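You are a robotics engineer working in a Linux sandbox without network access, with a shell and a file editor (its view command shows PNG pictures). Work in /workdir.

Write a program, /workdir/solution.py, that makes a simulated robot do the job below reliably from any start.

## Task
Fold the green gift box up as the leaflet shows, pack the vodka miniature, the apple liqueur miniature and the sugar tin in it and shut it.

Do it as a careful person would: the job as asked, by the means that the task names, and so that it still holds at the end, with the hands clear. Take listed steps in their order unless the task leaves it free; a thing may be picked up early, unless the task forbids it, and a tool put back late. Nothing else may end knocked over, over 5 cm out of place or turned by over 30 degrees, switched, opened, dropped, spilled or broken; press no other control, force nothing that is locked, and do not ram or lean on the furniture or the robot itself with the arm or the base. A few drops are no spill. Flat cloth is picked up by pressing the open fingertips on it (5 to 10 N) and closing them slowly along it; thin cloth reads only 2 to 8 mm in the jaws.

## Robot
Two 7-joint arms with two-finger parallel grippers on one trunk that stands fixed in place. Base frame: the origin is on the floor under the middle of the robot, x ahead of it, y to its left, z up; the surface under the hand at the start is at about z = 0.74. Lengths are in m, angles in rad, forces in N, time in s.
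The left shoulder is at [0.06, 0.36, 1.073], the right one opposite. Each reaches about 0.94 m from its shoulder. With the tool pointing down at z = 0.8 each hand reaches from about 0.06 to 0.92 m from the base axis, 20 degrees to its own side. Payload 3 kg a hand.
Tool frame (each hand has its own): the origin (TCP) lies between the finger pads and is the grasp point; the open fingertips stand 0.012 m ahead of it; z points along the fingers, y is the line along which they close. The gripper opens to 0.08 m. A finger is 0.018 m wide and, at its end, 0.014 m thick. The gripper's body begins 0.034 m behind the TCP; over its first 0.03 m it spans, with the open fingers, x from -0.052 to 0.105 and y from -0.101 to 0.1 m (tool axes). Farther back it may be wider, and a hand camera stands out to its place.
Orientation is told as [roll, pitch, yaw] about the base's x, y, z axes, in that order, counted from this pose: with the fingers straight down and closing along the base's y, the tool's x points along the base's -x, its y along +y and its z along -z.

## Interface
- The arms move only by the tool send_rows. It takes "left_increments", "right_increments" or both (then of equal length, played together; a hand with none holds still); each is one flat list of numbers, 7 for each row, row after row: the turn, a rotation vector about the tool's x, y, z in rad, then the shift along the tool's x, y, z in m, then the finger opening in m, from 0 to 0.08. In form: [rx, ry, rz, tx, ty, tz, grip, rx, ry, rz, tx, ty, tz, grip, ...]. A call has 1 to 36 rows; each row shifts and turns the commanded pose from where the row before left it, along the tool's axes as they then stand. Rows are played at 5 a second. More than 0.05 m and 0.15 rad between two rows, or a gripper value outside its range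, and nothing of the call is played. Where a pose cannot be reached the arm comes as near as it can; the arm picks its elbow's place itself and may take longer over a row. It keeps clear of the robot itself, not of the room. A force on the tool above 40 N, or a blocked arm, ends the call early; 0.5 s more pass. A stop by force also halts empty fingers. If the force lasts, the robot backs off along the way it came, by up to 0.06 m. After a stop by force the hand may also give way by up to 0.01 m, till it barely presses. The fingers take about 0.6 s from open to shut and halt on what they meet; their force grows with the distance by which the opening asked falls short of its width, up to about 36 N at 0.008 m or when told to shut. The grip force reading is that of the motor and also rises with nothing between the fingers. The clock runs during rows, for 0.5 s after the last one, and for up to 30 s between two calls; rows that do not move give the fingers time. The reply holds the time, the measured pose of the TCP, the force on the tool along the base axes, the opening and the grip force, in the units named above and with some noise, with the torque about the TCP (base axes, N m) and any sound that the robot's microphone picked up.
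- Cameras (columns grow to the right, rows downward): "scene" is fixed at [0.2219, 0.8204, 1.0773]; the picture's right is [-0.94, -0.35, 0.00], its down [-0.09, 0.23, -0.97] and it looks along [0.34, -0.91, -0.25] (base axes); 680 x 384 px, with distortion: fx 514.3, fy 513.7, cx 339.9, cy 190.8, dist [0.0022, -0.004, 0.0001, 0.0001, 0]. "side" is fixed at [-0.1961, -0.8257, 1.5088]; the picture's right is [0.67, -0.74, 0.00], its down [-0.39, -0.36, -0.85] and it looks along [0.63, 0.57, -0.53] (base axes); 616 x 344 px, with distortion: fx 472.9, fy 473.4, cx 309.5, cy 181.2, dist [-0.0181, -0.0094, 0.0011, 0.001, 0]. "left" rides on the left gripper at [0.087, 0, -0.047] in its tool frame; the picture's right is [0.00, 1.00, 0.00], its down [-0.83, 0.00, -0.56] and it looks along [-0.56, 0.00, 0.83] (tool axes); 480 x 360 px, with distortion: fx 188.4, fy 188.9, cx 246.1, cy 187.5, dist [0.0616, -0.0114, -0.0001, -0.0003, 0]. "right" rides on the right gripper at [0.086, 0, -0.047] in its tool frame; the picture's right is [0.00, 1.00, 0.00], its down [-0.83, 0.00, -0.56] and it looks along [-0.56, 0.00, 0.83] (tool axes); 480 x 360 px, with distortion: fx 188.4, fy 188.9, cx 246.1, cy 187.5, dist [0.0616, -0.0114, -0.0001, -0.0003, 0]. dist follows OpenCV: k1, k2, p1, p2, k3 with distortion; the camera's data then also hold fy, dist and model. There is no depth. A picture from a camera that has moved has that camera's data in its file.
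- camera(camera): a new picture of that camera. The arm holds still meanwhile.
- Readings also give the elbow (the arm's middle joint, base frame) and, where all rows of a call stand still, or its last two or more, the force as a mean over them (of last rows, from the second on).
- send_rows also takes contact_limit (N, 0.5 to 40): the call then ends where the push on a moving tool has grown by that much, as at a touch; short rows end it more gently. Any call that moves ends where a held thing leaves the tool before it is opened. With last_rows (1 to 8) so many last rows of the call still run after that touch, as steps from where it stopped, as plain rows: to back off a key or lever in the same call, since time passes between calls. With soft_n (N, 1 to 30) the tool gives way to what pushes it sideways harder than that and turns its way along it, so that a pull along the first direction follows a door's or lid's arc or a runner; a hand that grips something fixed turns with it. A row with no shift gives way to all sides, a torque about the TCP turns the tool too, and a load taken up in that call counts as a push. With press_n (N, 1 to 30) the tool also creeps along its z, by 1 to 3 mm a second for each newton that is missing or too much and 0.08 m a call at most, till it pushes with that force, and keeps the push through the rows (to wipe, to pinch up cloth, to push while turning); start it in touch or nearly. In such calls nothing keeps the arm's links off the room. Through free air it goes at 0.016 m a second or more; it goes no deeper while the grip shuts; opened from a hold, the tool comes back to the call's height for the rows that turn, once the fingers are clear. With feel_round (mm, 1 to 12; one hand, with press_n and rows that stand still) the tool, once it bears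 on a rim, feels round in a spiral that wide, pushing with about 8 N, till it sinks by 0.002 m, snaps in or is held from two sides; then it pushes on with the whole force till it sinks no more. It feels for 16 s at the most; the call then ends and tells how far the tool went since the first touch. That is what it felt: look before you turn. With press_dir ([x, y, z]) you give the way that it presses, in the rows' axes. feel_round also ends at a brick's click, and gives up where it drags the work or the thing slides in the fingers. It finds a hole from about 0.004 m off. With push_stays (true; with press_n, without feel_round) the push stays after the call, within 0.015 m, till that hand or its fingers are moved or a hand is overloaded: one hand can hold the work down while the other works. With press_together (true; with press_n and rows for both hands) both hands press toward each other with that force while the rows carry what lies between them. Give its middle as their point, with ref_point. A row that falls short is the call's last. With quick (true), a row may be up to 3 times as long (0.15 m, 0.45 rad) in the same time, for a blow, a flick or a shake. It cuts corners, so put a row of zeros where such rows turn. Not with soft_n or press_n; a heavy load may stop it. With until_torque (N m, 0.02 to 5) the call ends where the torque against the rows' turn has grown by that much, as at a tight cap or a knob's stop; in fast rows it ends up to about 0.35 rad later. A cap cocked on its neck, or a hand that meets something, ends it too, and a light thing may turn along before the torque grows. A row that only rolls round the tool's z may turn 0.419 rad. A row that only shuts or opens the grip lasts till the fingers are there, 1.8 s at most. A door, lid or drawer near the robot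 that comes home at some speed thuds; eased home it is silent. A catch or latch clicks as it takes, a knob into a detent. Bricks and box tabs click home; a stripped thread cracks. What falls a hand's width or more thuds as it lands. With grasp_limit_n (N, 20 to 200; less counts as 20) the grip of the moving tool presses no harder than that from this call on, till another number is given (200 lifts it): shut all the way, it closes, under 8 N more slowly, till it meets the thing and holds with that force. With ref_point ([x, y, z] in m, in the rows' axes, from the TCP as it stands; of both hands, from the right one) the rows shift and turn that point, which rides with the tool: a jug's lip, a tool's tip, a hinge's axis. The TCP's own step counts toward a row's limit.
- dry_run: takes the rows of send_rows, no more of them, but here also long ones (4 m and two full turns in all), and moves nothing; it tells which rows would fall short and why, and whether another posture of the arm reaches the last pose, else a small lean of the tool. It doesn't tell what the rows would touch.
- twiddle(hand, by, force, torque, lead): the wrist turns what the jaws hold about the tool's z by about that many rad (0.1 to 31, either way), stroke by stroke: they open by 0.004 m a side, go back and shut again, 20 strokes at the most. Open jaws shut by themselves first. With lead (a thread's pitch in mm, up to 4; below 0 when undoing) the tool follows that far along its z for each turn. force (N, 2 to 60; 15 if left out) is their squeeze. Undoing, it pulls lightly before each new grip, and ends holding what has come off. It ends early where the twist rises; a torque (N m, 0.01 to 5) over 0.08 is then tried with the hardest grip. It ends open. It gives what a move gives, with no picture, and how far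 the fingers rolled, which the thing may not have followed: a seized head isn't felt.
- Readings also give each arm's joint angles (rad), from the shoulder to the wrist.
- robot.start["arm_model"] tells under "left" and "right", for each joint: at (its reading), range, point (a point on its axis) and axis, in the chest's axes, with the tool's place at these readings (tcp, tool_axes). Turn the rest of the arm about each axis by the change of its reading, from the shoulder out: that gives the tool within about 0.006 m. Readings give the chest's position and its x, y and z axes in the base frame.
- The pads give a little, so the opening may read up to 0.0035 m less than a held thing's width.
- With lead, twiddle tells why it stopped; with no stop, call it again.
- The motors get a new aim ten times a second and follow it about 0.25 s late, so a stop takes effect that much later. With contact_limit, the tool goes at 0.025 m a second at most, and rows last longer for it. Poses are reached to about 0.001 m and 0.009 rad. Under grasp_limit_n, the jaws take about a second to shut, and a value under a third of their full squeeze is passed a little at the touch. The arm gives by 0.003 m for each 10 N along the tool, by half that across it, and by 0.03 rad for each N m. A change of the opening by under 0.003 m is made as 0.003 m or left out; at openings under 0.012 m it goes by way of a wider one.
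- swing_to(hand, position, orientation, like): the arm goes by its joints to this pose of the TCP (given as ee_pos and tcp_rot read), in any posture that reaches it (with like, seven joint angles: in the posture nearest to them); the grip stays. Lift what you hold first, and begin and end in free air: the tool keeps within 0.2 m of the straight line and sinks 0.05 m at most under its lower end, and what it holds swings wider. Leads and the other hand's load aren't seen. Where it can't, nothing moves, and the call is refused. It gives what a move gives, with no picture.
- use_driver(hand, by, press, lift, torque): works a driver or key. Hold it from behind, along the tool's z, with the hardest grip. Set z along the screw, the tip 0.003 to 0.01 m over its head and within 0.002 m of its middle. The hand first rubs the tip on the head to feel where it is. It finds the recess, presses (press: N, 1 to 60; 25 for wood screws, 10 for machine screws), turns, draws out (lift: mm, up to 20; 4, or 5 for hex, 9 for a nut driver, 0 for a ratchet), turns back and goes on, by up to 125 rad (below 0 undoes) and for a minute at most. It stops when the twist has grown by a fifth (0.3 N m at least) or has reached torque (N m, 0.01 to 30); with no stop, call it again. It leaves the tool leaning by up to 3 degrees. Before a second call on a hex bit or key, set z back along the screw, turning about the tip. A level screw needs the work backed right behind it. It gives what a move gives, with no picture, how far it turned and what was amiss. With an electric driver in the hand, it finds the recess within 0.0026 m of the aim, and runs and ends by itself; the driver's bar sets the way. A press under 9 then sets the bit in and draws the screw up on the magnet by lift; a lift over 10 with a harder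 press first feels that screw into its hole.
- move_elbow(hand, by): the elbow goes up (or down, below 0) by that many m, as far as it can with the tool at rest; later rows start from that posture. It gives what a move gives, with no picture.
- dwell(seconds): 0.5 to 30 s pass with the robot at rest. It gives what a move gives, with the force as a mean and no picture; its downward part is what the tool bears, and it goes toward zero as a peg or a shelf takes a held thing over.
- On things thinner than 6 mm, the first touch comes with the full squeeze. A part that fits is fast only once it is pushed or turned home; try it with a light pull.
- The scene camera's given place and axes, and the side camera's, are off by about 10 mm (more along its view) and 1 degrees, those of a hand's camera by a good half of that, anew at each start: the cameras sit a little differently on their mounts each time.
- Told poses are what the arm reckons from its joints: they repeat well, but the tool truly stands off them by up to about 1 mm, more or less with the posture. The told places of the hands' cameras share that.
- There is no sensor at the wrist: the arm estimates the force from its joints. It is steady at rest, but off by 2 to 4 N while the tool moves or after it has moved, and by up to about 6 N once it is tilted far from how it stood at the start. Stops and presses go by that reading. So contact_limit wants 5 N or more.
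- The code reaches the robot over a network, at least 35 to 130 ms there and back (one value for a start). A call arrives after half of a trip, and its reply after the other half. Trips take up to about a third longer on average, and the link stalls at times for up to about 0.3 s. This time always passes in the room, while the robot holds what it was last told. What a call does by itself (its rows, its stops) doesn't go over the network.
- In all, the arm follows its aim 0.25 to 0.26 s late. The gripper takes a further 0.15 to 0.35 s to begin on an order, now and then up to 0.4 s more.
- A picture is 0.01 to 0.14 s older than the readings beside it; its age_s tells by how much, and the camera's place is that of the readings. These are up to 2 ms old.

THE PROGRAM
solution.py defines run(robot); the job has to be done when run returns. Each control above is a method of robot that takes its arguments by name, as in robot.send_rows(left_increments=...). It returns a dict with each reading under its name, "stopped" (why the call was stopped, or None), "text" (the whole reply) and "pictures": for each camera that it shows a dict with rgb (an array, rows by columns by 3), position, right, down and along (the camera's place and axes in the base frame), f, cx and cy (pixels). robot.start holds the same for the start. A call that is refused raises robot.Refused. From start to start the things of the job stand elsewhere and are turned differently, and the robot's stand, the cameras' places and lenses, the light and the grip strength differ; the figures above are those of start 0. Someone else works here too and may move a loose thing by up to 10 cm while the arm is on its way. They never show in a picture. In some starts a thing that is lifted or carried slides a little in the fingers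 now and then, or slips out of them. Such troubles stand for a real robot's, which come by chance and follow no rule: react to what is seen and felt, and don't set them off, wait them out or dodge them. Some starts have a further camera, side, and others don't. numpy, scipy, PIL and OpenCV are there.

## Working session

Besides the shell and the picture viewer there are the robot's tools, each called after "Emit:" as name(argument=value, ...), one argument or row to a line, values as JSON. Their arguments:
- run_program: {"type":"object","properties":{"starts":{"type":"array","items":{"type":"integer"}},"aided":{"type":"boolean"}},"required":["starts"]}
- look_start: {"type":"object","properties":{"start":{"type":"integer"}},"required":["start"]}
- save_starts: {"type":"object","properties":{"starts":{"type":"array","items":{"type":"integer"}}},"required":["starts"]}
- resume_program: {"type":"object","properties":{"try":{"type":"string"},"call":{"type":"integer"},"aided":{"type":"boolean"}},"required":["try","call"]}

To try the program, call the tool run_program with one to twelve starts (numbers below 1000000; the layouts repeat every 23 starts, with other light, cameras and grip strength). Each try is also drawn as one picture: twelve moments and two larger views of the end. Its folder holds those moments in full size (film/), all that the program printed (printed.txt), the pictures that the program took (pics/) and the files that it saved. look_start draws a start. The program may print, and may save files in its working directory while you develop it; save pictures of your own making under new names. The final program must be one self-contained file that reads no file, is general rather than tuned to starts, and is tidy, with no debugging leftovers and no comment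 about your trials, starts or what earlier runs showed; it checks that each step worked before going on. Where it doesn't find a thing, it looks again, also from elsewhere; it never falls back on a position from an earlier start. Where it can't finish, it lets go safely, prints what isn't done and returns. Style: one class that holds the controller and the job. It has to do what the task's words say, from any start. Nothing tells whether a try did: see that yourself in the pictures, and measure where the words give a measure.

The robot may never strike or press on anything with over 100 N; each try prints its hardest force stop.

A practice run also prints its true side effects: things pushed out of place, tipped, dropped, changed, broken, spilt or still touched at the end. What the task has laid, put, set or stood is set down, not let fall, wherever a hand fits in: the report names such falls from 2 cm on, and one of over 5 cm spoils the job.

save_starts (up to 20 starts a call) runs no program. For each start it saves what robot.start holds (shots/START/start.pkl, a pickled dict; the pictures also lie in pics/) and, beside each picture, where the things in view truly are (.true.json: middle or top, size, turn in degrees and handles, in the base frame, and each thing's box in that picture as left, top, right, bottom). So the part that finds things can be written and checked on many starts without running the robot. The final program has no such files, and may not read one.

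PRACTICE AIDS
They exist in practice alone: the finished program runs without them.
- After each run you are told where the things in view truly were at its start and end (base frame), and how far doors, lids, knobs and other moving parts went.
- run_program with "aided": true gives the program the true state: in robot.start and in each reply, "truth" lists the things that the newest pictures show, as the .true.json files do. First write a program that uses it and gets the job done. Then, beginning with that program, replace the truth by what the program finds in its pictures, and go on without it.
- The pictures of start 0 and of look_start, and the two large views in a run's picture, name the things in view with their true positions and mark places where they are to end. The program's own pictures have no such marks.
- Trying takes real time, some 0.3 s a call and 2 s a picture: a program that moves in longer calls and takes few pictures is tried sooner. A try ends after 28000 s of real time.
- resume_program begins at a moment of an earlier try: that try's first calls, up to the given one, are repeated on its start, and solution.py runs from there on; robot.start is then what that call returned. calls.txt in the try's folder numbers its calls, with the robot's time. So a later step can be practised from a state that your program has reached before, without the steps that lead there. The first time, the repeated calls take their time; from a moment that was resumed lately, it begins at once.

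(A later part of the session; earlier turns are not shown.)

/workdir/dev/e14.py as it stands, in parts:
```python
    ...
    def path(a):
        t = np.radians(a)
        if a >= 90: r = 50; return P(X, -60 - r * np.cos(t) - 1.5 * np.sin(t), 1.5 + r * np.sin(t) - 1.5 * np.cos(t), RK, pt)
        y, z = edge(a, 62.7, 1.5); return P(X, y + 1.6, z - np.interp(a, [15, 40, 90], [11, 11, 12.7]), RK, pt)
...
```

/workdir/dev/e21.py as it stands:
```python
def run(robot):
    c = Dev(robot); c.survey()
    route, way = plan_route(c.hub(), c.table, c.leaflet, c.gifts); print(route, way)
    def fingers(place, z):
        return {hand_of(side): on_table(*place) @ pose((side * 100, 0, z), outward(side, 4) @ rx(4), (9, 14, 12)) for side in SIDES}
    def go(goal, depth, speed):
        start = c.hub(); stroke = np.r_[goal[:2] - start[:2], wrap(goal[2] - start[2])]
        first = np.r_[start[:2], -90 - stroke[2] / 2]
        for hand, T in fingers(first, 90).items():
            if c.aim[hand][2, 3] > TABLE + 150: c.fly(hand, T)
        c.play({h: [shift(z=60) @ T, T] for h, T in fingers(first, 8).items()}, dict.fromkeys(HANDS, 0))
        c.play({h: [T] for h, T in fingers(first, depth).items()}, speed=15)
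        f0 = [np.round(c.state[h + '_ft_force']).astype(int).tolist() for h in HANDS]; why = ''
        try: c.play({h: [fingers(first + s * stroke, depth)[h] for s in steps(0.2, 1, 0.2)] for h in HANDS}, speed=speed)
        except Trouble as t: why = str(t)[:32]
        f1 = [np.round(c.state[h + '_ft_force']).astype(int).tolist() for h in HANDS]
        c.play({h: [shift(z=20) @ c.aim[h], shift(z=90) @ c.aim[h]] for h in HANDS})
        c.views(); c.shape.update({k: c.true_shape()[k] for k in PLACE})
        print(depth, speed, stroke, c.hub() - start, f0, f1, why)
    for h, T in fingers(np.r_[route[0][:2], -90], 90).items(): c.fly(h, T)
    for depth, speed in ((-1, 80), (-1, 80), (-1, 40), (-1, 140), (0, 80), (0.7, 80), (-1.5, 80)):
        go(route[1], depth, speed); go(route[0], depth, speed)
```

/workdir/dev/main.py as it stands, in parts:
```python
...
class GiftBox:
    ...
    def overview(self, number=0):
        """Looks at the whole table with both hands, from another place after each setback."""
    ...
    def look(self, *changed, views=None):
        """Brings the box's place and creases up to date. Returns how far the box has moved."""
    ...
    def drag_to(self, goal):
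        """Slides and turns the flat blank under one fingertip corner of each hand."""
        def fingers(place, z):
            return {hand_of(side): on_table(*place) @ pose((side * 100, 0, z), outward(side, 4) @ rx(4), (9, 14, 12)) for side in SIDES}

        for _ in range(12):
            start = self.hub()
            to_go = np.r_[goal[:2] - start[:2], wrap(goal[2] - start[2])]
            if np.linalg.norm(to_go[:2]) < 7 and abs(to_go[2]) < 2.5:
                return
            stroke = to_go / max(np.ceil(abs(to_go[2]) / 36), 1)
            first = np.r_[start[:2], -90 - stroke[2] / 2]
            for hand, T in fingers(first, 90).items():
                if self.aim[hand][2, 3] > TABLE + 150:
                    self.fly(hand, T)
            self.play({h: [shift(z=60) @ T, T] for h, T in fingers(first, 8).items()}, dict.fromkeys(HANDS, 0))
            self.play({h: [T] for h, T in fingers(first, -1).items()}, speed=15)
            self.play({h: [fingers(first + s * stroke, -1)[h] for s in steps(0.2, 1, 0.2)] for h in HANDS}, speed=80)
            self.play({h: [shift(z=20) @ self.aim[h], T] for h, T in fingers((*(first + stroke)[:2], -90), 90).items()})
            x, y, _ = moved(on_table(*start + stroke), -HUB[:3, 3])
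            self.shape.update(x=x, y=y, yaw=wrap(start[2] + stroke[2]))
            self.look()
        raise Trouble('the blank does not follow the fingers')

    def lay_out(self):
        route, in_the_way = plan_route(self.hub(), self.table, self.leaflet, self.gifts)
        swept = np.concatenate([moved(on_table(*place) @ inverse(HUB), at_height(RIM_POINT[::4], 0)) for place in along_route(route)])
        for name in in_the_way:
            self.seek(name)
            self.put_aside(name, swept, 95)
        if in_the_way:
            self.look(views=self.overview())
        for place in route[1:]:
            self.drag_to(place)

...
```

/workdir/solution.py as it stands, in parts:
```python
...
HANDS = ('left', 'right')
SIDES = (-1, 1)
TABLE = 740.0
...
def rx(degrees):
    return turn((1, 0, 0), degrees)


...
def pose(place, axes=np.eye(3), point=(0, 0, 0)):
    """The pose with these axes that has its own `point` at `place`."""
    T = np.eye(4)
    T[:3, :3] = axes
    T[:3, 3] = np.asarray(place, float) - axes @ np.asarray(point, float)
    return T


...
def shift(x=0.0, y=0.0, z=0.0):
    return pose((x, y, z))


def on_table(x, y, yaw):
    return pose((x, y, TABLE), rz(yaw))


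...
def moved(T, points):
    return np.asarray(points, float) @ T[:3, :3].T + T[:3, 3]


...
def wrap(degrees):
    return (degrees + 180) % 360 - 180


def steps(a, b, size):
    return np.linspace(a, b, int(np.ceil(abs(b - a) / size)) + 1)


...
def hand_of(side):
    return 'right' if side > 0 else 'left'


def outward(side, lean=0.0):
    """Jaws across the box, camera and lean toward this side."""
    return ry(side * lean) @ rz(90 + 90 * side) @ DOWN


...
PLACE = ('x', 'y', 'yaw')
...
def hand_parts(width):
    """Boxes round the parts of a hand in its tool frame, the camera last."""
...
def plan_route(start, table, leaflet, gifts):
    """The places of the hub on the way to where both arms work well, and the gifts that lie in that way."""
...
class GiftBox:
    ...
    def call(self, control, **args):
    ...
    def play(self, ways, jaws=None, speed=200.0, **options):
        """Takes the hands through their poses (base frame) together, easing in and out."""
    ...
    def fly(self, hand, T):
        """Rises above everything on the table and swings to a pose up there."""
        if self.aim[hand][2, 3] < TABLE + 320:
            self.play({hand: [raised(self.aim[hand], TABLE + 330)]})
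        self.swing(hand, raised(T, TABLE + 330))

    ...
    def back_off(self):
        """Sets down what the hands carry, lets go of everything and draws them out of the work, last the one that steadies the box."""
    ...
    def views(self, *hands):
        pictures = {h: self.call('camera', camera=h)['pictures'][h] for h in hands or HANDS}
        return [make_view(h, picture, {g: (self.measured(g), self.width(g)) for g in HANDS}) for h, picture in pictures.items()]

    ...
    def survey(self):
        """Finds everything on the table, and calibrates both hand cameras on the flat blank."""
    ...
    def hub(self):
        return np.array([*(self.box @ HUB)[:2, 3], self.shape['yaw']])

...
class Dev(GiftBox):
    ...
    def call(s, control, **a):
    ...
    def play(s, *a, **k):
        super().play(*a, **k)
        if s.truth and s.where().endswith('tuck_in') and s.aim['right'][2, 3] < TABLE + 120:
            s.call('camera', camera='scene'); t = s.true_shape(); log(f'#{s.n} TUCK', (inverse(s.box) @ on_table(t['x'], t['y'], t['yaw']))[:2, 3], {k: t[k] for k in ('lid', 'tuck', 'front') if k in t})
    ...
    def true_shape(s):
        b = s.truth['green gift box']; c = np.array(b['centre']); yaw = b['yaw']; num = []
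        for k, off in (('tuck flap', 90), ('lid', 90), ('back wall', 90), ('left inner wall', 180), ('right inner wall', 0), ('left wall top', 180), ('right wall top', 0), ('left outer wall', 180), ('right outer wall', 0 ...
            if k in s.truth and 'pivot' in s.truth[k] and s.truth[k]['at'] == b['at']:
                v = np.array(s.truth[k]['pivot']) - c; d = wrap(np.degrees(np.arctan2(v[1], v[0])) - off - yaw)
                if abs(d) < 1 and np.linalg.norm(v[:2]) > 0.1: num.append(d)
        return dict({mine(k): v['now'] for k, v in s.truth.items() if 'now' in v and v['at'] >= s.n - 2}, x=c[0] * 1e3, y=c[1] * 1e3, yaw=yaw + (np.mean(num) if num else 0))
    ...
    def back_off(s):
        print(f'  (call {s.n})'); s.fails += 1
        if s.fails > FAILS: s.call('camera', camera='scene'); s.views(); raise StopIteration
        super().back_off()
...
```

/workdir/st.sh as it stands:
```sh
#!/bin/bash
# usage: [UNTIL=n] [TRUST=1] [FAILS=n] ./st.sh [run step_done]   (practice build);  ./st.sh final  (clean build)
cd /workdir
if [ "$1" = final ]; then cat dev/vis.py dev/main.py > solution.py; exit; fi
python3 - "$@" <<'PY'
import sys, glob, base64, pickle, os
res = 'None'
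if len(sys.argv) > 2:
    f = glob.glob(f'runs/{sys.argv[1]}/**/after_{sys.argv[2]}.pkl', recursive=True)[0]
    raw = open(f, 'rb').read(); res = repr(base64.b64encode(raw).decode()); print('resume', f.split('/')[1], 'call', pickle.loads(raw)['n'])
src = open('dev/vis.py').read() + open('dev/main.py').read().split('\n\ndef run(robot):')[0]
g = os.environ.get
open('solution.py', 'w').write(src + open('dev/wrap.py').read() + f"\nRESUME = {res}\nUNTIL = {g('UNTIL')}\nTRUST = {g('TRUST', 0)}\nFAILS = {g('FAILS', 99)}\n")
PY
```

Emit:
resume_program(
  try="100_start39977",
  call=64,
  aided=true,
)

```text
start 39977: the program ran to its end; ended at 278 s after 107 calls; force stops 5, the hardest at 44 N; side effects: none; picture: runs/101_start39977/film.png
truly, at the start (base frame, m): green gift box middle [0.383, -0.113, 0.741], turned -93.0 degrees; vodka miniature middle [0.303, -0.418, 0.75], turned 75.0 degrees; green gift box inside top [0.387, -0.114, 0.743], turned -93.0 degrees; apple liqueur miniature middle [0.514, -0.389, 0.75], turned 63.0 degrees; sugar tin middle [0.583, 0.087, 0.749], turned -23.0 degrees; green gift box left lid wing middle [0.573, -0.007, 0.741], turned to 0.0 degrees (shut 90.0, open 0.0); green gift box tuck flap middle [0.655, -0.126, 0.741], turned to -0.0 degrees (shut 90.0, open 0.0); green gift box lid middle [0.567, -0.122, 0.741], turned to -0.0 degrees (shut 90.0, open 0.0); green gift box left back ear middle [0.48, 0.01, 0.741], turned to 0.0 degrees (shut 90.0, open 0.0); gift box leaflet middle [0.817, -0.247, 0.873], turned -93.0 degrees; green gift box right inner wall middle [0.373, -0.317, 0.741], turned to 0.0 degrees (shut 90.0, open 0.0); green gift box back wall middle [0.476, -0.118, 0.741],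 turned to -0.0 degrees (shut 90.0, open 0.0); green gift box right wall top middle [0.375, -0.283, 0.741], turned to 0.0 degrees (shut 90.0, open 0.0); green gift box right outer wall middle [0.376, -0.248, 0.741], turned to 0.0 degrees (shut 90.0, open 0.0); green gift box right lid wing middle [0.563, -0.237, 0.741], turned to 0.0 degrees (shut 90.0, open 0.0); green gift box right front ear middle [0.285, -0.236, 0.741], turned to -0.0 degrees (shut 90.0, open 0.0)
truly, at the end (base frame, m): green gift box middle [0.406, -0.021, 0.742], turned -94.0 degrees; vodka miniature middle [0.303, -0.418, 0.75], turned 75.0 degrees; green gift box inside top [0.41, -0.021, 0.743], turned -94.0 degrees; apple liqueur miniature middle [0.514, -0.389, 0.75], turned 63.0 degrees; sugar tin middle [0.62, 0.32, 0.749], turned -24.0 degrees; green gift box left outer wall middle [0.416, 0.114, 0.742], turned to 0.1 degrees (shut 90.0, open 0.0); green gift box right back ear middle [0.487, -0.155, 0.742], turned to 0.0 degrees (shut 90.0, open 0.0); green gift box left back ear middle [0.507, 0.099, 0.742], turned to 0.2 degrees (shut 90.0, open 0.0); green gift box left wall top middle [0.418, 0.149, 0.742], turned to 0.0 degrees (shut 90.0, open 0.0); green gift box right outer wall middle [0.395, -0.155, 0.742], turned to 0.0 degrees (shut 90.0, open 0.0); green gift box back wall middle [0.498, -0.028, 0.742], turned to -0.0 degrees (shut 90.0, open 0.0); green gift box right wall top middle [0.393, -0.19, 0.742], turned to 0.0 degrees (shut 90.0, open 0.0); green gift box left inner wall middle [0.421, 0.183, 0.742], turned to 0.0 degrees (shut 90.0, open 0.0); green gift box left front ear middle [0.324, 0.113, 0.742], turned to 0.1 degrees (shut 90.0, open 0.0); green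 gift box right lid wing middle [0.582, -0.15, 0.742], turned to 0.0 degrees (shut 90.0, open 0.0); green gift box right inner wall middle [0.39, -0.224, 0.742], turned to 0.0 degrees (shut 90.0, open 0.0)
truly, parts that move: green gift box left lid wing turns from 90 (shut) to 0 (open) degrees: 0 at the start, 0 to 0 on the way, 0 at the end; green gift box tuck flap turns from 90 (shut) to 0 (open) degrees: -0 at the start, -0 to -0 on the way, -0 at the end; green gift box lid turns from 90 (shut) to 0 (open) degrees: -0 at the start, -0 to -0 on the way, -0 at the end; green gift box left back ear turns from 90 (shut) to 0 (open) degrees: 0 at the start, 0 to 0.2 on the way, 0.2 at the end; green gift box right inner wall turns from 90 (shut) to 0 (open) degrees: 0 at the start, 0 to 0 on the way, 0 at the end; green gift box back wall turns from 90 (shut) to 0 (open) degrees: -0 at the start, -0 to -0 on the way, -0 at the end; green gift box right wall top turns from 90 (shut) to 0 (open) degrees: 0 at the start, 0 to 0 on the way, 0 at the end; green gift box right outer wall turns from 90 (shut) to 0 (open) degrees: 0 at the start, 0 to 0.1 on the way, 0 at the end
[[ 428.6 -116.   -92.7]
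 [ 468.6   64.   -92.7]
 [ 468.6   64.   -87. ]
 [ 508.    70.   -87. ]] []
-1 80 [ 40. 180.   0.] [ 38.3 181.4  -0.7] [[-2, 2, 9], [0, -1, 8]] [[-2, -3, 8], [-2, -3, 8]] 
-1 80 [ -38.3 -181.4    0.7] [ -34.  -179.6   -0.8] [[-2, 1, 11], [-1, -3, 10]] [[-1, 5, 12], [-1, 4, 10]] 
-1 80 [ 35.7 178.2   1.4] [ 4.9 28.2 -1. ] [[-2, 2, 11], [-1, -2, 12]] [[0, -1, -1], [0, 1, 2]] stopped in row 4 (right hand): t
-1 80 [ -9.2 -30.    2.4] [ -7.9 -28.4   2. ] [[0, 1, 9], [-2, -3, 12]] [[-2, 5, 9], [-1, 3, 11]] 
-1 40 [ 38.7 178.4   0.4] [ 37.  177.3  -0.8] [[-2, 3, 8], [-2, -3, 12]] [[-4, -2, 9], [-1, -8, 12]] 
-1 40 [ -38.3 -178.9    1.2] [ -35.  -178.3   -0.4] [[-4, 3, 11], [1, -3, 12]] [[1, 4, 10], [0, 4, 10]] 
-1 140 [ 36.8 179.4   1.6] [ 8.  32.4 -0.7] [[-2, 3, 12], [-2, -2, 15]] [[-1, -1, 1], [0, 0, 1]] stopped in row 5 (right hand): t
-1 140 [-11.2 -33.    2.3] [-10.9 -32.7   1.7] [[-1, 1, 11], [-1, -1, 10]] [[1, 7, 9], [-1, 3, 12]] 
0 80 [ 39.7 179.6   0.7] [12.  48.6 -0.5] [[-2, 2, 12], [-1, 0, 10]] [[0, -1, 0], [0, 0, 1]] stopped in row 6 (right hand): t
0 80 [-12.3 -49.    1.2] [-11.  -47.7   0.3] [[-1, 0, 8], [-2, -1, 9]] [[0, 4, 8], [-1, 3, 7]] 
0.7 80 [ 38.7 178.8   0.9] [ 32.  154.7  -0.4] [[-3, 1, 8], [-1, 1, 8]] [[0, 3, 5], [-1, 0, 6]] stopped in row 14 (right hand): 
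0.7 80 [ -33.3 -155.9    1.2] [ -26.9 -143.6    3. ] [[-3, 1, 8], [-2, -2, 5]] [[0, 4, 6], [-2, 1, 6]] 
-1.5 80 [ 33.6 167.6  -1.8] [ 34.  167.6  -1.7] [[-4, 3, 14], [-2, -2, 11]] [[-4, -6, 13], [-3, -5, 10]] 
-1.5 80 [ -40.3 -180.    -0.1] [-17.1 -88.4  -1.8] [[-4, 3, 16], [-1, -2, 11]] [[-2, -1, 3], [-1, 0, 3]] stopped in row 9 (left hand): th
```

```bash
cd /workdir && sed -n 106,116p solution.py && python3 - <<'E'
s=open('dev/e21.py').read()
s=s.replace("for depth, speed in ((-1, 80), (-1, 80), (-1, 40), (-1, 140), (0, 80), (0.7, 80), (-1.5, 80)):","for depth, speed in [(-1, 40)] * 5 + [(-1, 25)] * 5 + [(-1, 55)] * 3:")
s=s.replace("print(depth, speed, stroke, c.hub() - start, f0, f1, why)","print(speed, stroke[1].round(), (c.hub() - start)[1].round(), f1, why)")
open('dev/e22.py','w').write(s)
E
./st.sh && cat dev/e22.py >> solution.py
```

```text
def hand_of(side):
    return 'right' if side > 0 else 'left'


def outward(side, lean=0.0):
    """Jaws across the box, camera and lean toward this side."""
    return ry(side * lean) @ rz(90 + 90 * side) @ DOWN


ALONG = rz(90) @ DOWN
```

Emit:
resume_program(
  try="100_start39977",
  call=64,
  aided=true,
)

```text
start 39977: the program ran to its end; ended at 469 s after 189 calls; force stops 4, the hardest at 40 N; side effects: none; picture: runs/102_start39977/film.png
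truly, at the start (base frame, m): green gift box middle [0.383, -0.113, 0.741], turned -93.0 degrees; vodka miniature middle [0.303, -0.418, 0.75], turned 75.0 degrees; green gift box inside top [0.387, -0.114, 0.743], turned -93.0 degrees; apple liqueur miniature middle [0.514, -0.389, 0.75], turned 63.0 degrees; sugar tin middle [0.583, 0.087, 0.749], turned -23.0 degrees; green gift box left lid wing middle [0.573, -0.007, 0.741], turned to 0.0 degrees (shut 90.0, open 0.0); green gift box tuck flap middle [0.655, -0.126, 0.741], turned to -0.0 degrees (shut 90.0, open 0.0); green gift box lid middle [0.567, -0.122, 0.741], turned to -0.0 degrees (shut 90.0, open 0.0); green gift box left back ear middle [0.48, 0.01, 0.741], turned to 0.0 degrees (shut 90.0, open 0.0); gift box leaflet middle [0.817, -0.247, 0.873], turned -93.0 degrees; green gift box right inner wall middle [0.373, -0.317, 0.741], turned to 0.0 degrees (shut 90.0, open 0.0); green gift box back wall middle [0.476, -0.118, 0.741], turned to -0.0 degrees (shut 90.0, open 0.0); green gift box right wall top middle [0.375, -0.283, 0.741], turned to 0.0 degrees (shut 90.0, open 0.0); green gift box right outer wall middle [0.376, -0.248, 0.741], turned to 0.0 degrees (shut 90.0, open 0.0); green gift box right lid wing middle [0.563, -0.237, 0.741], turned to 0.0 degrees (shut 90.0, open 0.0); green gift box right front ear middle [0.285, -0.236, 0.741], turned to -0.0 degrees (shut 90.0, open 0.0)
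truly, at the end (base frame, m): green gift box middle [0.383, -0.112, 0.741], turned -94.0 degrees; vodka miniature middle [0.303, -0.418, 0.75], turned 75.0 degrees; green gift box inside top [0.387, -0.112, 0.743], turned -94.0 degrees; apple liqueur miniature middle [0.514, -0.389, 0.75], turned 63.0 degrees; sugar tin middle [0.62, 0.32, 0.749], turned -24.0 degrees; green gift box right back ear middle [0.467, -0.245, 0.742], turned to 0.2 degrees (shut 90.0, open 0.0); green gift box left outer wall middle [0.392, 0.023, 0.742], turned to 0.0 degrees (shut 90.0, open 0.0); green gift box left back ear middle [0.483, 0.01, 0.742], turned to 0.6 degrees (shut 90.0, open 0.0); green gift box right outer wall middle [0.375, -0.247, 0.742], turned to 0.0 degrees (shut 90.0, open 0.0); green gift box left wall top middle [0.394, 0.058, 0.742], turned to 0.1 degrees (shut 90.0, open 0.0); green gift box back wall middle [0.476, -0.118, 0.741], turned to -0.0 degrees (shut 90.0, open 0.0); green gift box right wall top middle [0.373, -0.281, 0.742], turned to 0.1 degrees (shut 90.0, open 0.0); green gift box left inner wall middle [0.396, 0.092, 0.742], turned to -0.0 degrees (shut 90.0, open 0.0); green gift box right lid wing middle [0.561, -0.238, 0.742], turned to 0.2 degrees (shut 90.0, open 0.0); green gift box left front ear middle [0.3, 0.021, 0.742], turned to 0.0 degrees (shut 90.0, open 0.0); green gift box right inner wall middle [0.371, -0.316, 0.742], turned to 0.0 degrees (shut 90.0, open 0.0)
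truly, parts that move: green gift box left lid wing turns from 90 (shut) to 0 (open) degrees: 0 at the start, 0 to 0 on the way, 0 at the end; green gift box tuck flap turns from 90 (shut) to 0 (open) degrees: -0 at the start, -0 to -0 on the way, -0 at the end; green gift box lid turns from 90 (shut) to 0 (open) degrees: -0 at the start, -0 to -0 on the way, -0 at the end; green gift box left back ear turns from 90 (shut) to 0 (open) degrees: 0 at the start, 0 to 0.7 on the way, 0.6 at the end; green gift box right inner wall turns from 90 (shut) to 0 (open) degrees: 0 at the start, 0 to 0 on the way, 0 at the end; green gift box back wall turns from 90 (shut) to 0 (open) degrees: -0 at the start, -0 to -0 on the way, -0 at the end; green gift box right wall top turns from 90 (shut) to 0 (open) degrees: 0 at the start, 0 to 0.1 on the way, 0.1 at the end; green gift box right outer wall turns from 90 (shut) to 0 (open) degrees: 0 at the start, 0 to 0.3 on the way, 0 at the end
[[ 428.7 -115.9  -92.7]
 [ 468.7   64.1  -92.7]
 [ 468.7   64.1  -87. ]
 [ 508.    70.   -87. ]] []
40 180.0 181.0 [[-2, -3, 11], [-2, -4, 8]] 
40 -181.0 -180.0 [[0, 5, 10], [0, 3, 8]] 
40 179.0 167.0 [[-2, -4, 9], [-1, -6, 11]] 
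40 -168.0 -167.0 [[0, 4, 11], [0, 3, 8]] 
40 179.0 174.0 [[-1, -4, 12], [-2, -5, 13]] 
40 -175.0 -145.0 [[-2, -2, 2], [-1, 1, 2]] stopped in row 23 (left hand): t
40 150.0 150.0 [[-2, -4, 11], [-2, -6, 12]] 
40 -180.0 -179.0 [[0, 5, 11], [0, 3, 11]] 
40 179.0 57.0 [[-1, 1, 0], [0, 0, 4]] stopped in row 11 (right hand): 
40 -58.0 -56.0 [[-1, 2, 11], [-1, 2, 11]] 
25 178.0 176.0 [[0, -2, 6], [-1, -6, 15]] 
25 -178.0 -176.0 [[0, 5, 10], [-1, 2, 12]] 
25 178.0 176.0 [[-1, -3, 8], [-4, -10, 21]] 
25 -178.0 -176.0 [[1, 8, 13], [-2, 2, 13]] 
25 178.0 176.0 [[-2, -3, 9], [-3, -10, 18]] 
25 -178.0 -175.0 [[2, 8, 14], [0, 5, 12]] 
25 177.0 176.0 [[-2, -5, 10], [-1, -7, 17]] 
25 -179.0 -180.0 [[2, 8, 14], [-2, 2, 9]] 
25 181.0 180.0 [[-2, -3, 8], [-2, -6, 11]] 
25 -180.0 -168.0 [[0, 4, 9], [1, 2, 7]] 
55 168.0 52.0 [[-2, -1, 3], [0, 0, 1]] stopped in row 9 (right hand): t
55 -64.0 -64.0 [[1, 5, 10], [-1, 3, 12]] 
55 180.0 180.0 [[0, -4, 7], [-2, -5, 12]] 
55 -180.0 -180.0 [[0, 7, 10], [0, 3, 12]] 
55 180.0 13.0 [[-1, 1, 1], [0, -1, 0]] stopped in row 3 (right hand): t
55 -13.0 -12.0 [[2, 5, 9], [0, 5, 13]]
```

```bash
cd /workdir && cat > dev/e23.py <<'E'

def run(robot):
    c = Dev(robot); c.survey()
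    route, way = plan_route(c.hub(), c.table, c.leaflet, c.gifts)
    def go(goal, kind, depth, speed):
        start = c.hub(); stroke = np.r_[goal[:2] - start[:2], wrap(goal[2] - start[2])]
        def fingers(place, z):
            out = {}
            for side in SIDES:
                ahead = -side * np.sign(stroke[1])
                lean, roll = dict(flat=(0, 0), pull=(4 * ahead, 4), inward=(-4, 4), steep=(12, 12), edge=(0, 6), pull10=(10 * ahead, 4))[kind]
                out[hand_of(side)] = on_table(*place) @ pose((side * 100, 0, z), outward(side, lean) @ rx(roll), (9 * np.sign(lean), 14 * np.sign(roll), 12))
            return out
        first = np.r_[start[:2], -90 - stroke[2] / 2]
        for hand, T in fingers(first, 90).items():
            if c.aim[hand][2, 3] > TABLE + 150 or c.jaws[hand] > 10: c.fly(hand, T)
        c.play({h: [shift(z=60) @ T, T] for h, T in fingers(first, 8).items()}, dict.fromkeys(HANDS, 0))
        c.play({h: [T] for h, T in fingers(first, depth).items()}, speed=15)
        f0 = [round(c.state[h + '_ft_force'][2]) for h in HANDS]; why = ''
        try: c.play({h: [fingers(first + s * stroke, depth)[h] for s in steps(0.2, 1, 0.2)] for h in HANDS}, speed=speed)
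        except Trouble as t: why = str(t)[:30]
        f1 = [round(c.state[h + '_ft_force'][2]) for h in HANDS]
        c.play({h: [shift(z=20) @ c.aim[h], shift(z=90) @ c.aim[h]] for h in HANDS})
        c.views(); c.shape.update({k: c.true_shape()[k] for k in PLACE})
        print(kind, speed, stroke[1].round(), (c.hub() - start)[1].round(), f0, f1, why)
    for kind in ('flat', 'pull', 'inward', 'steep', 'edge'):
        for _ in range(3):
            for goal in (route[1], route[0]):
                try: go(goal, kind, -1, 80)
                except Trouble as t: print(kind, t); c.back_off()
E
./st.sh && cat dev/e23.py >> solution.py
```

```text
(no output)
```

Emit:
resume_program(
  try="100_start39977",
  call=64,
  aided=true,
)

```text
start 39977: the program ran to its end; ended at 441 s after 255 calls; force stops 8, the hardest at 95 N; side effects: none; picture: runs/103_start39977/film.png
truly, at the start (base frame, m): green gift box middle [0.383, -0.113, 0.741], turned -93.0 degrees; vodka miniature middle [0.303, -0.418, 0.75], turned 75.0 degrees; green gift box inside top [0.387, -0.114, 0.743], turned -93.0 degrees; apple liqueur miniature middle [0.514, -0.389, 0.75], turned 63.0 degrees; sugar tin middle [0.583, 0.087, 0.749], turned -23.0 degrees; green gift box left lid wing middle [0.573, -0.007, 0.741], turned to 0.0 degrees (shut 90.0, open 0.0); green gift box tuck flap middle [0.655, -0.126, 0.741], turned to -0.0 degrees (shut 90.0, open 0.0); green gift box lid middle [0.567, -0.122, 0.741], turned to -0.0 degrees (shut 90.0, open 0.0); green gift box left back ear middle [0.48, 0.01, 0.741], turned to 0.0 degrees (shut 90.0, open 0.0); gift box leaflet middle [0.817, -0.247, 0.873], turned -93.0 degrees; green gift box right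 inner wall middle [0.373, -0.317, 0.741], turned to 0.0 degrees (shut 90.0, open 0.0); green gift box back wall middle [0.476, -0.118, 0.741], turned to -0.0 degrees (shut 90.0, open 0.0); green gift box right wall top middle [0.375, -0.283, 0.741], turned to 0.0 degrees (shut 90.0, open 0.0); green gift box right outer wall middle [0.376, -0.248, 0.741], turned to 0.0 degrees (shut 90.0, open 0.0); green gift box right lid wing middle [0.563, -0.237, 0.741], turned to 0.0 degrees (shut 90.0, open 0.0); green gift box right front ear middle [0.285, -0.236, 0.741], turned to -0.0 degrees (shut 90.0, open 0.0)
truly, at the end (base frame, m): green gift box middle [0.418, 0.052, 0.741], turned -93.0 degrees; vodka miniature middle [0.303, -0.418, 0.75], turned 75.0 degrees; green gift box inside top [0.422, 0.051, 0.743], turned -93.0 degrees; apple liqueur miniature middle [0.514, -0.389, 0.75], turned 63.0 degrees; sugar tin middle [0.62, 0.32, 0.749], turned -24.0 degrees; green gift box right back ear middle [0.502, -0.081, 0.742], turned to 0.4 degrees (shut 90.0, open 0.0); green gift box right outer wall middle [0.41, -0.083, 0.742], turned to 0.0 degrees (shut 90.0, open 0.0); green gift box right wall top middle [0.408, -0.118, 0.742], turned to 0.0 degrees (shut 90.0, open 0.0); green gift box back wall middle [0.511, 0.046, 0.741], turned to -0.0 degrees (shut 90.0, open 0.0); green gift box right inner wall middle [0.406, -0.152, 0.742], turned to 0.0 degrees (shut 90.0, open 0.0); green gift box right lid wing middle [0.596, -0.075, 0.742], turned to 0.4 degrees (shut 90.0, open 0.0); green gift box right front ear middle [0.319, -0.07, 0.742], turned to 0.3 degrees (shut 90.0, open 0.0); green gift box lid middle [0.602, 0.041, 0.741], turned to 0.0 degrees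 (shut 90.0, open 0.0); green gift box front wall middle [0.326, 0.057, 0.742], turned to 0.1 degrees (shut 90.0, open 0.0); green gift box left back ear middle [0.517, 0.173, 0.742], turned to 0.1 degrees (shut 90.0, open 0.0); green gift box left outer wall middle [0.426, 0.186, 0.742], turned to 0.0 degrees (shut 90.0, open 0.0)
truly, parts that move: green gift box left lid wing turns from 90 (shut) to 0 (open) degrees: 0 at the start, 0 to 0 on the way, 0 at the end; green gift box tuck flap turns from 90 (shut) to 0 (open) degrees: -0 at the start, -0 to -0 on the way, -0 at the end; green gift box lid turns from 90 (shut) to 0 (open) degrees: -0 at the start, -0 to -0 on the way, 0 at the end; green gift box left back ear turns from 90 (shut) to 0 (open) degrees: 0 at the start, 0 to 0.1 on the way, 0.1 at the end; green gift box right inner wall turns from 90 (shut) to 0 (open) degrees: 0 at the start, 0 to 0 on the way, 0 at the end; green gift box back wall turns from 90 (shut) to 0 (open) degrees: -0 at the start, -0 to -0 on the way, -0 at the end; green gift box right wall top turns from 90 (shut) to 0 (open) degrees: 0 at the start, 0 to 0 on the way, 0 at the end; green gift box right outer wall turns from 90 (shut) to 0 (open) degrees: 0 at the start, 0 to 0.4 on the way, 0 at the end
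flat 80 180.0 9.0 [10, 13] [2, 0] stopped in row 3 (right hand):
flat 80 -9.0 -8.0 [12, 12] [11, 12] 
flat 80 178.0 6.0 [11, 13] [0, 8] stopped in row 2 (right hand):
flat 80 -8.0 -7.0 [12, 14] [10, 12] 
flat 80 179.0 4.0 [12, 13] [4, 2] stopped in row 2 (right hand):
flat 80 -4.0 -4.0 [10, 15] [10, 15] 
pull 80 179.0 10.0 [9, 12] [0, 3] stopped in row 3 (right hand):
pull 80 -11.0 -11.0 [11, 13] [11, 12] 
pull 80 180.0 14.0 [10, 13] [2, 2] stopped in row 3 (right hand):
pull 80 -14.0 -15.0 [16, 12] [14, 12] 
pull 80 181.0 180.0 [11, 18] [14, 14] 
pull 80 -180.0 -179.0 [15, 11] [18, 12] 
inward 80 180.0 29.0 [17, 16] [3, 3] stopped in row 4 (right hand):
inward 80 -29.0 -26.0 [12, 16] [11, 11] 
inward 80 177.0 177.0 [10, 16] [12, 14] 
inward 80 -180.0 -174.0 [13, 17] [14, 15] 
inward 80 174.0 25.0 [10, 16] [1, 3] stopped in row 4 (right hand):
inward 80 -32.0 -28.0 [11, 12] [10, 13] 
steep 80 176.0 176.0 [9, 14] [8, 10] 
steep 80 -180.0 -179.0 [7, 11] [8, 12] 
steep 80 179.0 180.0 [8, 13] [8, 14] 
steep 80 -181.0 -180.0 [11, 13] [7, 14] 
steep 80 179.0 181.0 [10, 16] [7, 15] 
steep 80 -182.0 -180.0 [12, 15] [6, 16] 
edge 80 178.0 6.0 [16, 21] [4, 2] stopped in row 3 (right hand):
edge 80 -8.0 -6.0 [12, 15] [12, 14] 
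edge a pose was out of reach
  (call 190)
edge a pose was out of reach
  (call 210)
edge a pose was out of reach
  (call 228)
edge a pose was out of reach
  (call 246)
```

```bash
cd /workdir && cat > dev/e24.py <<'E'

def run(robot):
    c = Dev(robot); c.survey()
    route, way = plan_route(c.hub(), c.table, c.leaflet, c.gifts)
    def go(goal, lean, roll, depth, speed):
        start = c.hub(); stroke = np.r_[goal[:2] - start[:2], wrap(goal[2] - start[2])]
        def fingers(place, z):
            return {hand_of(side): on_table(*place) @ pose((side * 100, 0, z), outward(side, lean) @ rx(roll), (9, 14, 12)) for side in SIDES}
        first = np.r_[start[:2], -90 - stroke[2] / 2]
        for hand, T in fingers(first, 90).items():
            if c.aim[hand][2, 3] > TABLE + 150 or c.jaws[hand] > 10: c.fly(hand, T)
        c.play({h: [shift(z=60) @ T, T] for h, T in fingers(first, 8).items()}, dict.fromkeys(HANDS, 0))
        c.play({h: [T] for h, T in fingers(first, depth).items()}, speed=15)
        why = ''
        try: c.play({h: [fingers(first + s * stroke, depth)[h] for s in steps(0.2, 1, 0.2)] for h in HANDS}, speed=speed)
        except Trouble as t: why = 'STOP' + ''.join(re.findall(r'at (\d+) N', str(t)))
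        f1 = max(round(c.state[h + '_ft_force'][2]) for h in HANDS)
        c.play({h: [shift(z=20) @ c.aim[h], shift(z=90) @ c.aim[h]] for h in HANDS})
        c.call('camera', camera='left'); c.shape.update({k: c.true_shape()[k] for k in PLACE})
        return why or f'{f1}/{np.linalg.norm((c.hub() - start - stroke)[:2]):.0f}'
    for v in VARIANTS:
        out = []
        for _ in range(N):
            try: out.append(go(max(route[:2], key=lambda g: np.linalg.norm(g - c.hub())), *v))
            except Trouble as t: out.append('T'); c.back_off()
        print(v, *out)
E
./st.sh && cat dev/e24.py >> solution.py && echo "N = 12; VARIANTS = [(12, 12, -1, 80), (8, 8, -1, 80), (4, 12, -1, 80), (12, 4, -1, 80), (10, 10, -1, 140)]" >> solution.py
```

```text
(no output)
```

Emit:
resume_program(
  try="100_start39977",
  call=64,
  aided=true,
)

```text
start 39977: the program ran to its end; ended at 755 s after 321 calls; force stops 1, the hardest at 40 N; side effects: none; picture: runs/104_start39977/film.png
truly, at the start (base frame, m): green gift box middle [0.383, -0.113, 0.741], turned -93.0 degrees; vodka miniature middle [0.303, -0.418, 0.75], turned 75.0 degrees; green gift box inside top [0.387, -0.114, 0.743], turned -93.0 degrees; apple liqueur miniature middle [0.514, -0.389, 0.75], turned 63.0 degrees; sugar tin middle [0.583, 0.087, 0.749], turned -23.0 degrees; green gift box left lid wing middle [0.573, -0.007, 0.741], turned to 0.0 degrees (shut 90.0, open 0.0); green gift box tuck flap middle [0.655, -0.126, 0.741], turned to -0.0 degrees (shut 90.0, open 0.0); green gift box lid middle [0.567, -0.122, 0.741], turned to -0.0 degrees (shut 90.0, open 0.0); green gift box left back ear middle [0.48, 0.01, 0.741], turned to 0.0 degrees (shut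 90.0, open 0.0); gift box leaflet middle [0.817, -0.247, 0.873], turned -93.0 degrees; green gift box right inner wall middle [0.373, -0.317, 0.741], turned to 0.0 degrees (shut 90.0, open 0.0); green gift box back wall middle [0.476, -0.118, 0.741], turned to -0.0 degrees (shut 90.0, open 0.0); green gift box right wall top middle [0.375, -0.283, 0.741], turned to 0.0 degrees (shut 90.0, open 0.0); green gift box right outer wall middle [0.376, -0.248, 0.741], turned to 0.0 degrees (shut 90.0, open 0.0); green gift box right lid wing middle [0.563, -0.237, 0.741], turned to 0.0 degrees (shut 90.0, open 0.0); green gift box right front ear middle [0.285, -0.236, 0.741], turned to -0.0 degrees (shut 90.0, open 0.0)
truly, at the end (base frame, m): green gift box middle [0.423, 0.056, 0.742], turned -92.0 degrees; vodka miniature middle [0.303, -0.418, 0.75], turned 75.0 degrees; green gift box inside top [0.427, 0.056, 0.743], turned -92.0 degrees; apple liqueur miniature middle [0.514, -0.389, 0.75], turned 63.0 degrees; sugar tin middle [0.62, 0.32, 0.749], turned -24.0 degrees; green gift box left outer wall middle [0.426, 0.191, 0.742], turned to -0.0 degrees (shut 90.0, open 0.0); green gift box right back ear middle [0.511, -0.073, 0.742], turned to 0.3 degrees (shut 90.0, open 0.0); green gift box left back ear middle [0.518, 0.181, 0.742], turned to 0.1 degrees (shut 90.0, open 0.0); green gift box left wall top middle [0.427, 0.226, 0.742], turned to 0.1 degrees (shut 90.0, open 0.0); green gift box right outer wall middle [0.419, -0.078, 0.742], turned to 0.0 degrees (shut 90.0, open 0.0); green gift box back wall middle [0.516, 0.054, 0.742], turned to 0.0 degrees (shut 90.0, open 0.0); green gift box right wall top middle [0.418, -0.113, 0.742], turned to 0.3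 degrees (shut 90.0, open 0.0); green gift box left inner wall middle [0.428, 0.261, 0.742], turned to -0.0 degrees (shut 90.0, open 0.0); green gift box left front ear middle [0.334, 0.186, 0.742], turned to 0.0 degrees (shut 90.0, open 0.0); green gift box right lid wing middle [0.605, -0.064, 0.742], turned to 0.5 degrees (shut 90.0, open 0.0); green gift box right inner wall middle [0.417, -0.148, 0.742], turned to 0.4 degrees (shut 90.0, open 0.0)
truly, parts that move: green gift box left lid wing turns from 90 (shut) to 0 (open) degrees: 0 at the start, 0 to 0 on the way, 0 at the end; green gift box tuck flap turns from 90 (shut) to 0 (open) degrees: -0 at the start, -0 to -0 on the way, -0 at the end; green gift box lid turns from 90 (shut) to 0 (open) degrees: -0 at the start, -0 to -0 on the way, 0 at the end; green gift box left back ear turns from 90 (shut) to 0 (open) degrees: 0 at the start, 0 to 0.1 on the way, 0.1 at the end; green gift box right inner wall turns from 90 (shut) to 0 (open) degrees: 0 at the start, 0 to 0.5 on the way, 0.4 at the end; green gift box back wall turns from 90 (shut) to 0 (open) degrees: -0 at the start, -0.1 to -0 on the way, 0 at the end; green gift box right wall top turns from 90 (shut) to 0 (open) degrees: 0 at the start, 0 to 0.5 on the way, 0.3 at the end; green gift box right outer wall turns from 90 (shut) to 0 (open) degrees: 0 at the start, 0 to 0.6 on the way, 0 at the end
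(12, 12, -1, 80) 6/1 8/2 9/0 10/1 11/1 11/1 11/0 12/5 12/4 8/1 6/2 9/2
(8, 8, -1, 80) 10/1 10/3 7/2 7/2 6/9 10/11 7/7 6/10 6/9 6/12 6/17 3/17
(4, 12, -1, 80) 4/17 3/19 4/14 8/18 4/11 9/14 4/16 6/17 4/14 8/15 5/14 8/16
(12, 4, -1, 80) 5/11 10/4 9/10 8/4 10/12 9/3 9/10 10/3 10/11 11/4 13/12 11/9
(10, 10, -1, 140) STOP40 13/0 13/1 13/2 12/1 13/3 9/1 10/10 8/11 10/10 9/10 12/9
```

```bash
cd /workdir && ./st.sh final && sed -n 221,231p solution.py && sed -n 394,431p solution.py && sed -n 486,505p solution.py && sed -n 1035,1046p solution.py && python3 - <<'E'
import sys; sys.path.insert(0,'/workdir')
from solution import *
for lean,roll in ((4,4),(10,10),(12,12)):
    T=pose((100,0,2),outward(1,lean)@rx(roll),(9,14,12))
    out=[]
    for part in hand_parts(0):
        lo,hi=np.array(part[0],float),np.array(part[1],float)
        P=moved(T,np.array(list(product(*zip(lo,hi)))))
        out.append(P[P[:,2].argmin()].round().tolist())
    print(lean,roll,out)
E
rm -rf __pycache__
```

```text
def hand_parts(width):
    """Boxes round the parts of a hand in its tool frame, the camera last."""
    parts = [((-32, -103, -110), (32, 103, -33)), ((-56, -92, -420), (56, 92, -100)), ((-54, -30, -92), (-30, 30, -42))]
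    for s in SIDES:
        parts += [((-11, s * (width / 2 - 2), -15), (11, s * (width / 2 + 17), 13)),
                  ((-12, s * (width / 2 + 3), -34), (12, s * (width / 2 + 28), -12))]
    return np.sort(parts + [((30, -20, -95), (114, 20, -38))], axis=1)




def search_box(views, shape, yaws=range(-270, 90, 30)):
    place = search(views, shape, outlines_of(shape), [is_green(view) for view in views], range(300, 750, 80), yaws)
    return dict(shape, **dict(zip(PLACE, place)))


def calibrate(views, shape):
    """Fits the flat blank's place together with the way both cameras sit on their mounts."""
    mounts = {key: 6 if i < 3 else 0.7 for keys in MOUNTS.values() for i, key in enumerate(keys)}
    return fit(views, shape, dict(x=30, y=30, yaw=5, **mounts), (16, 12, 8, 5, 3, 2, 2))


def track(views, shape, loose, changed):
    """Follows the box and its loose creases to where the views show them. The changed creases may stand at any angle."""
    def best(fits):
        return max(fits, key=lambda other: other.merit)

    def follow(guess):
        result = fit(views, guess, doubt)
        for _ in range(2):
            before = result
            for name in changed:
                rival = best(fit(views, {**result.shape, name: angle}, {name: 10}, (6, 3, 2)) for angle in range(-6, 110, 12))
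                if rival.merit > result.merit + 7:
                    angles = {k: rival.shape[k] for k in changed}
                    result = best(fit(views, {**start, **angles}, doubt, (5, 3, 2, 2)) for start in (guess, rival.shape))
            if result is before:
                break
        return result

    doubt = dict(x=10, y=10, yaw=3, **{name: 8 if name in changed else 2 for name in loose})
    near = follow(shape)
    return near if near.share > 0.6 else best([near, follow(search_box(views, shape, shape['yaw'] + np.array([-25, 0, 25])))])


# ---------------------------------------------------------------------- seeing the table and the gifts



def prism(outline, low, high):
    return np.r_[at_height(outline, low), at_height(outline, high)]


Form = namedtuple('Form', 'body labels caps solid yaws width grips')
Gift = namedtuple('Gift', 'form hues saturation slots')
FLASK = prism(both([(21, -48), (21, 17), (16, 24), (7, 31)]), 1.5, 18.5)
DRUM = prism(23.5 * polar(np.arange(0, 360, 20)).T, 0, 19)
BOTTLE = Form(body=FLASK, labels=[at_height(both([(18, -37), (18, 8.5)]), 20)], caps=[prism(both([(7, 34), (7, 48)]), 4, 16)],
              solid=prism(both([(7, -48), (21, -48), (21, -26), (21, -4), (21, 17), (8, 48)]), 0, 20),
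              yaws=range(0, 360, 45), width=41.6, grips=[pose((0, -6, 18), rz(yaw) @ DOWN) for yaw in (90, -90)])
TIN = Form(body=DRUM, labels=[], caps=[], solid=DRUM, yaws=[0], width=45.2, grips=[pose((0, 0, 23), rz(yaw) @ DOWN) for yaw in range(0, 360, 15)])
GOLD = (25, 55), 0.32
GIFTS = {'vodka miniature': Gift(BOTTLE, (190, 235), 0.3, (-1, 1, 0)),
         'apple liqueur miniature': Gift(BOTTLE, (70, 112), 0.33, (1, -1, 0)),
         'sugar tin': Gift(TIN, *GOLD, (0, -1, 1))}


    def stand_back(self):
        self.play({hand_of(side): [raised(self.aim[hand_of(side)], TABLE + 110), self.box @ watching(side)] for side in SIDES})

    def raise_front(self):
        self.watch('front')
        if self.angle('front') < 12:
            self.pry_front()
            self.look('front')
            if self.angle('front') < 12:
                raise Trouble('the front wall did not come up')
        self.crease('front', 86.5, 91, self.overbend_front, [hand + ' front ear' for hand in HANDS])

4 4 [[126.0, -92.0, 39.0], [154.0, -86.0, 105.0], [65.0, -20.0, 57.0], [102.0, 12.0, 2.0], [105.0, 15.0, 27.0], [102.0, -3.0, 1.0], [105.0, -16.0, 25.0], [208.0, -9.0, 44.0]]
10 10 [[128.0, -95.0, 26.0], [163.0, -96.0, 89.0], [70.0, -25.0, 58.0], [102.0, 12.0, 3.0], [108.0, 13.0, 28.0], [102.0, -3.0, 0.0], [107.0, -18.0, 22.0], [212.0, -15.0, 31.0]]
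12 12 [[128.0, -96.0, 22.0], [165.0, -100.0, 84.0], [72.0, -27.0, 59.0], [102.0, 12.0, 3.0], [109.0, 12.0, 28.0], [102.0, -3.0, 0.0], [107.0, -19.0, 21.0], [213.0, -16.0, 27.0]]
```

```bash
cd /workdir && cmp dev/main.py dev/main_v10.py && python3 - <<'E'
s=open('dev/main.py').read()
def rep(a,b):
    global s
    assert s.count(a)==1,(a,s.count(a)); s=s.replace(a,b)
rep("outward(side, 4) @ rx(4), (9, 14, 12))","outward(side, 10) @ rx(10), (9, 14, 12))")
rep("for s in steps(0.2, 1, 0.2)] for h in HANDS}, speed=80)","for s in steps(0.2, 1, 0.2)] for h in HANDS}, speed=40)")
rep("""    def lay_out(self):
""","""    def lay_out(self):
        if self.setbacks:
            self.look(views=self.overview())
""")
open('dev/main.py','w').write(s)
E
diff dev/main_v10.py dev/main.py; UNTIL=1 ./st.sh && sed -i 's/outward(side, 10) @ rx(10), (9, 14, 12))/outward(side, 4) @ rx(4), (9, 14, 12))/; s/for s in steps(0.2, 1, 0.2)\] for h in HANDS}, speed=40)/for s in steps(0.2, 1, 0.2)] for h in HANDS}, speed=80)/' solution.py && grep -n "rx(4), (9\|0.2)\] for h in HANDS" solution.py | cut -c1-170; sed -n '/def pry_front/,/def stand_back/p' dev/main.py
```

```text
321c321
<             return {hand_of(side): on_table(*place) @ pose((side * 100, 0, z), outward(side, 4) @ rx(4), (9, 14, 12)) for side in SIDES}
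---
>             return {hand_of(side): on_table(*place) @ pose((side * 100, 0, z), outward(side, 10) @ rx(10), (9, 14, 12)) for side in SIDES}
335c335
<             self.play({h: [fingers(first + s * stroke, -1)[h] for s in steps(0.2, 1, 0.2)] for h in HANDS}, speed=80)
---
>             self.play({h: [fingers(first + s * stroke, -1)[h] for s in steps(0.2, 1, 0.2)] for h in HANDS}, speed=40)
342a343,344
>         if self.setbacks:
>             self.look(views=self.overview())
951:            return {hand_of(side): on_table(*place) @ pose((side * 100, 0, z), outward(side, 4) @ rx(4), (9, 14, 12)) for side in SIDES}
965:            self.play({h: [fingers(first + s * stroke, -1)[h] for s in steps(0.2, 1, 0.2)] for h in HANDS}, speed=80)
    def pry_front(self):
        """Pushes the front wall's edge up by friction, with a fingertip of the other hand behind the blank as a stop."""
        def stop(y, z):
            return pose((-side * 130, y, z), rx(-1.6) @ outward(-side), (0, side * 39, 12))

        side = -1 if self.shape['y'] > 70 and self.shape['x'] > 445 else 1
        hand, holder = hand_of(side), hand_of(-side)
        x = next(x for x in range(-70, 300, 5) if np.linalg.norm((moved(self.box, (side * x, -268, 0)) - SHOULDERS[holder])[:2]) > 125)
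        edge = partial(front_edge, side, x, below=0.5)
        self.hover({holder: stop(125, 70), hand: shift(x=side * 70, z=55) @ edge(0, 70)}, {holder: 78, hand: 44})
        self.play({holder: [self.box @ stop(125, 8)], hand: [self.box @ shift(z=z) @ edge(0, 70) for z in (40, 4)]})
        self.move(holder, stop(124.5, 2), stop(121.8, 0.6), stop(121.8, -3.5), speed=10)
        self.move(hand, edge(0, 66), edge(0, 58.5), speed=10)
        self.move(hand, *[edge(a, 58.5) for a in steps(3, 62, 4)], speed=20)
        self.wait(4)
        self.move(hand, edge(35, 95))
        self.stand_back()

    def overbend_front(self, target):
        def press(z):
            return pose((-50, 140, z), outward(-1, 4) @ rx(-3), (9, -54, 12))

        def behind(angle):
            if angle >= 90:
                return shift(y=1.6) @ front_edge(1, 40, angle, 50, 1.5)
            return shift(y=1.6, z=-np.interp(angle, (40, 90), (11, 12.7))) @ front_edge(1, 40, angle, 62.7, 1.5)

        ready = front_edge(1, 40, 0, 70, -4.5)
        self.play({'left': [self.box @ press(z) for z in (90, 8)], 'right': [self.box @ shift(z=z) @ ready for z in (100, 10)]},
                  {'left': 80, 'right': 44})
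        self.move('left', press(-4), speed=15)
        self.move('right', ready, *[behind(a) for a in steps(15, target + 4, 7)], speed=60)
        self.wait(10)
        self.move('right', *[behind(a) for a in steps(target - 5, 70, 12)], speed=120)
        self.stand_back()

    def stand_back(self):
```

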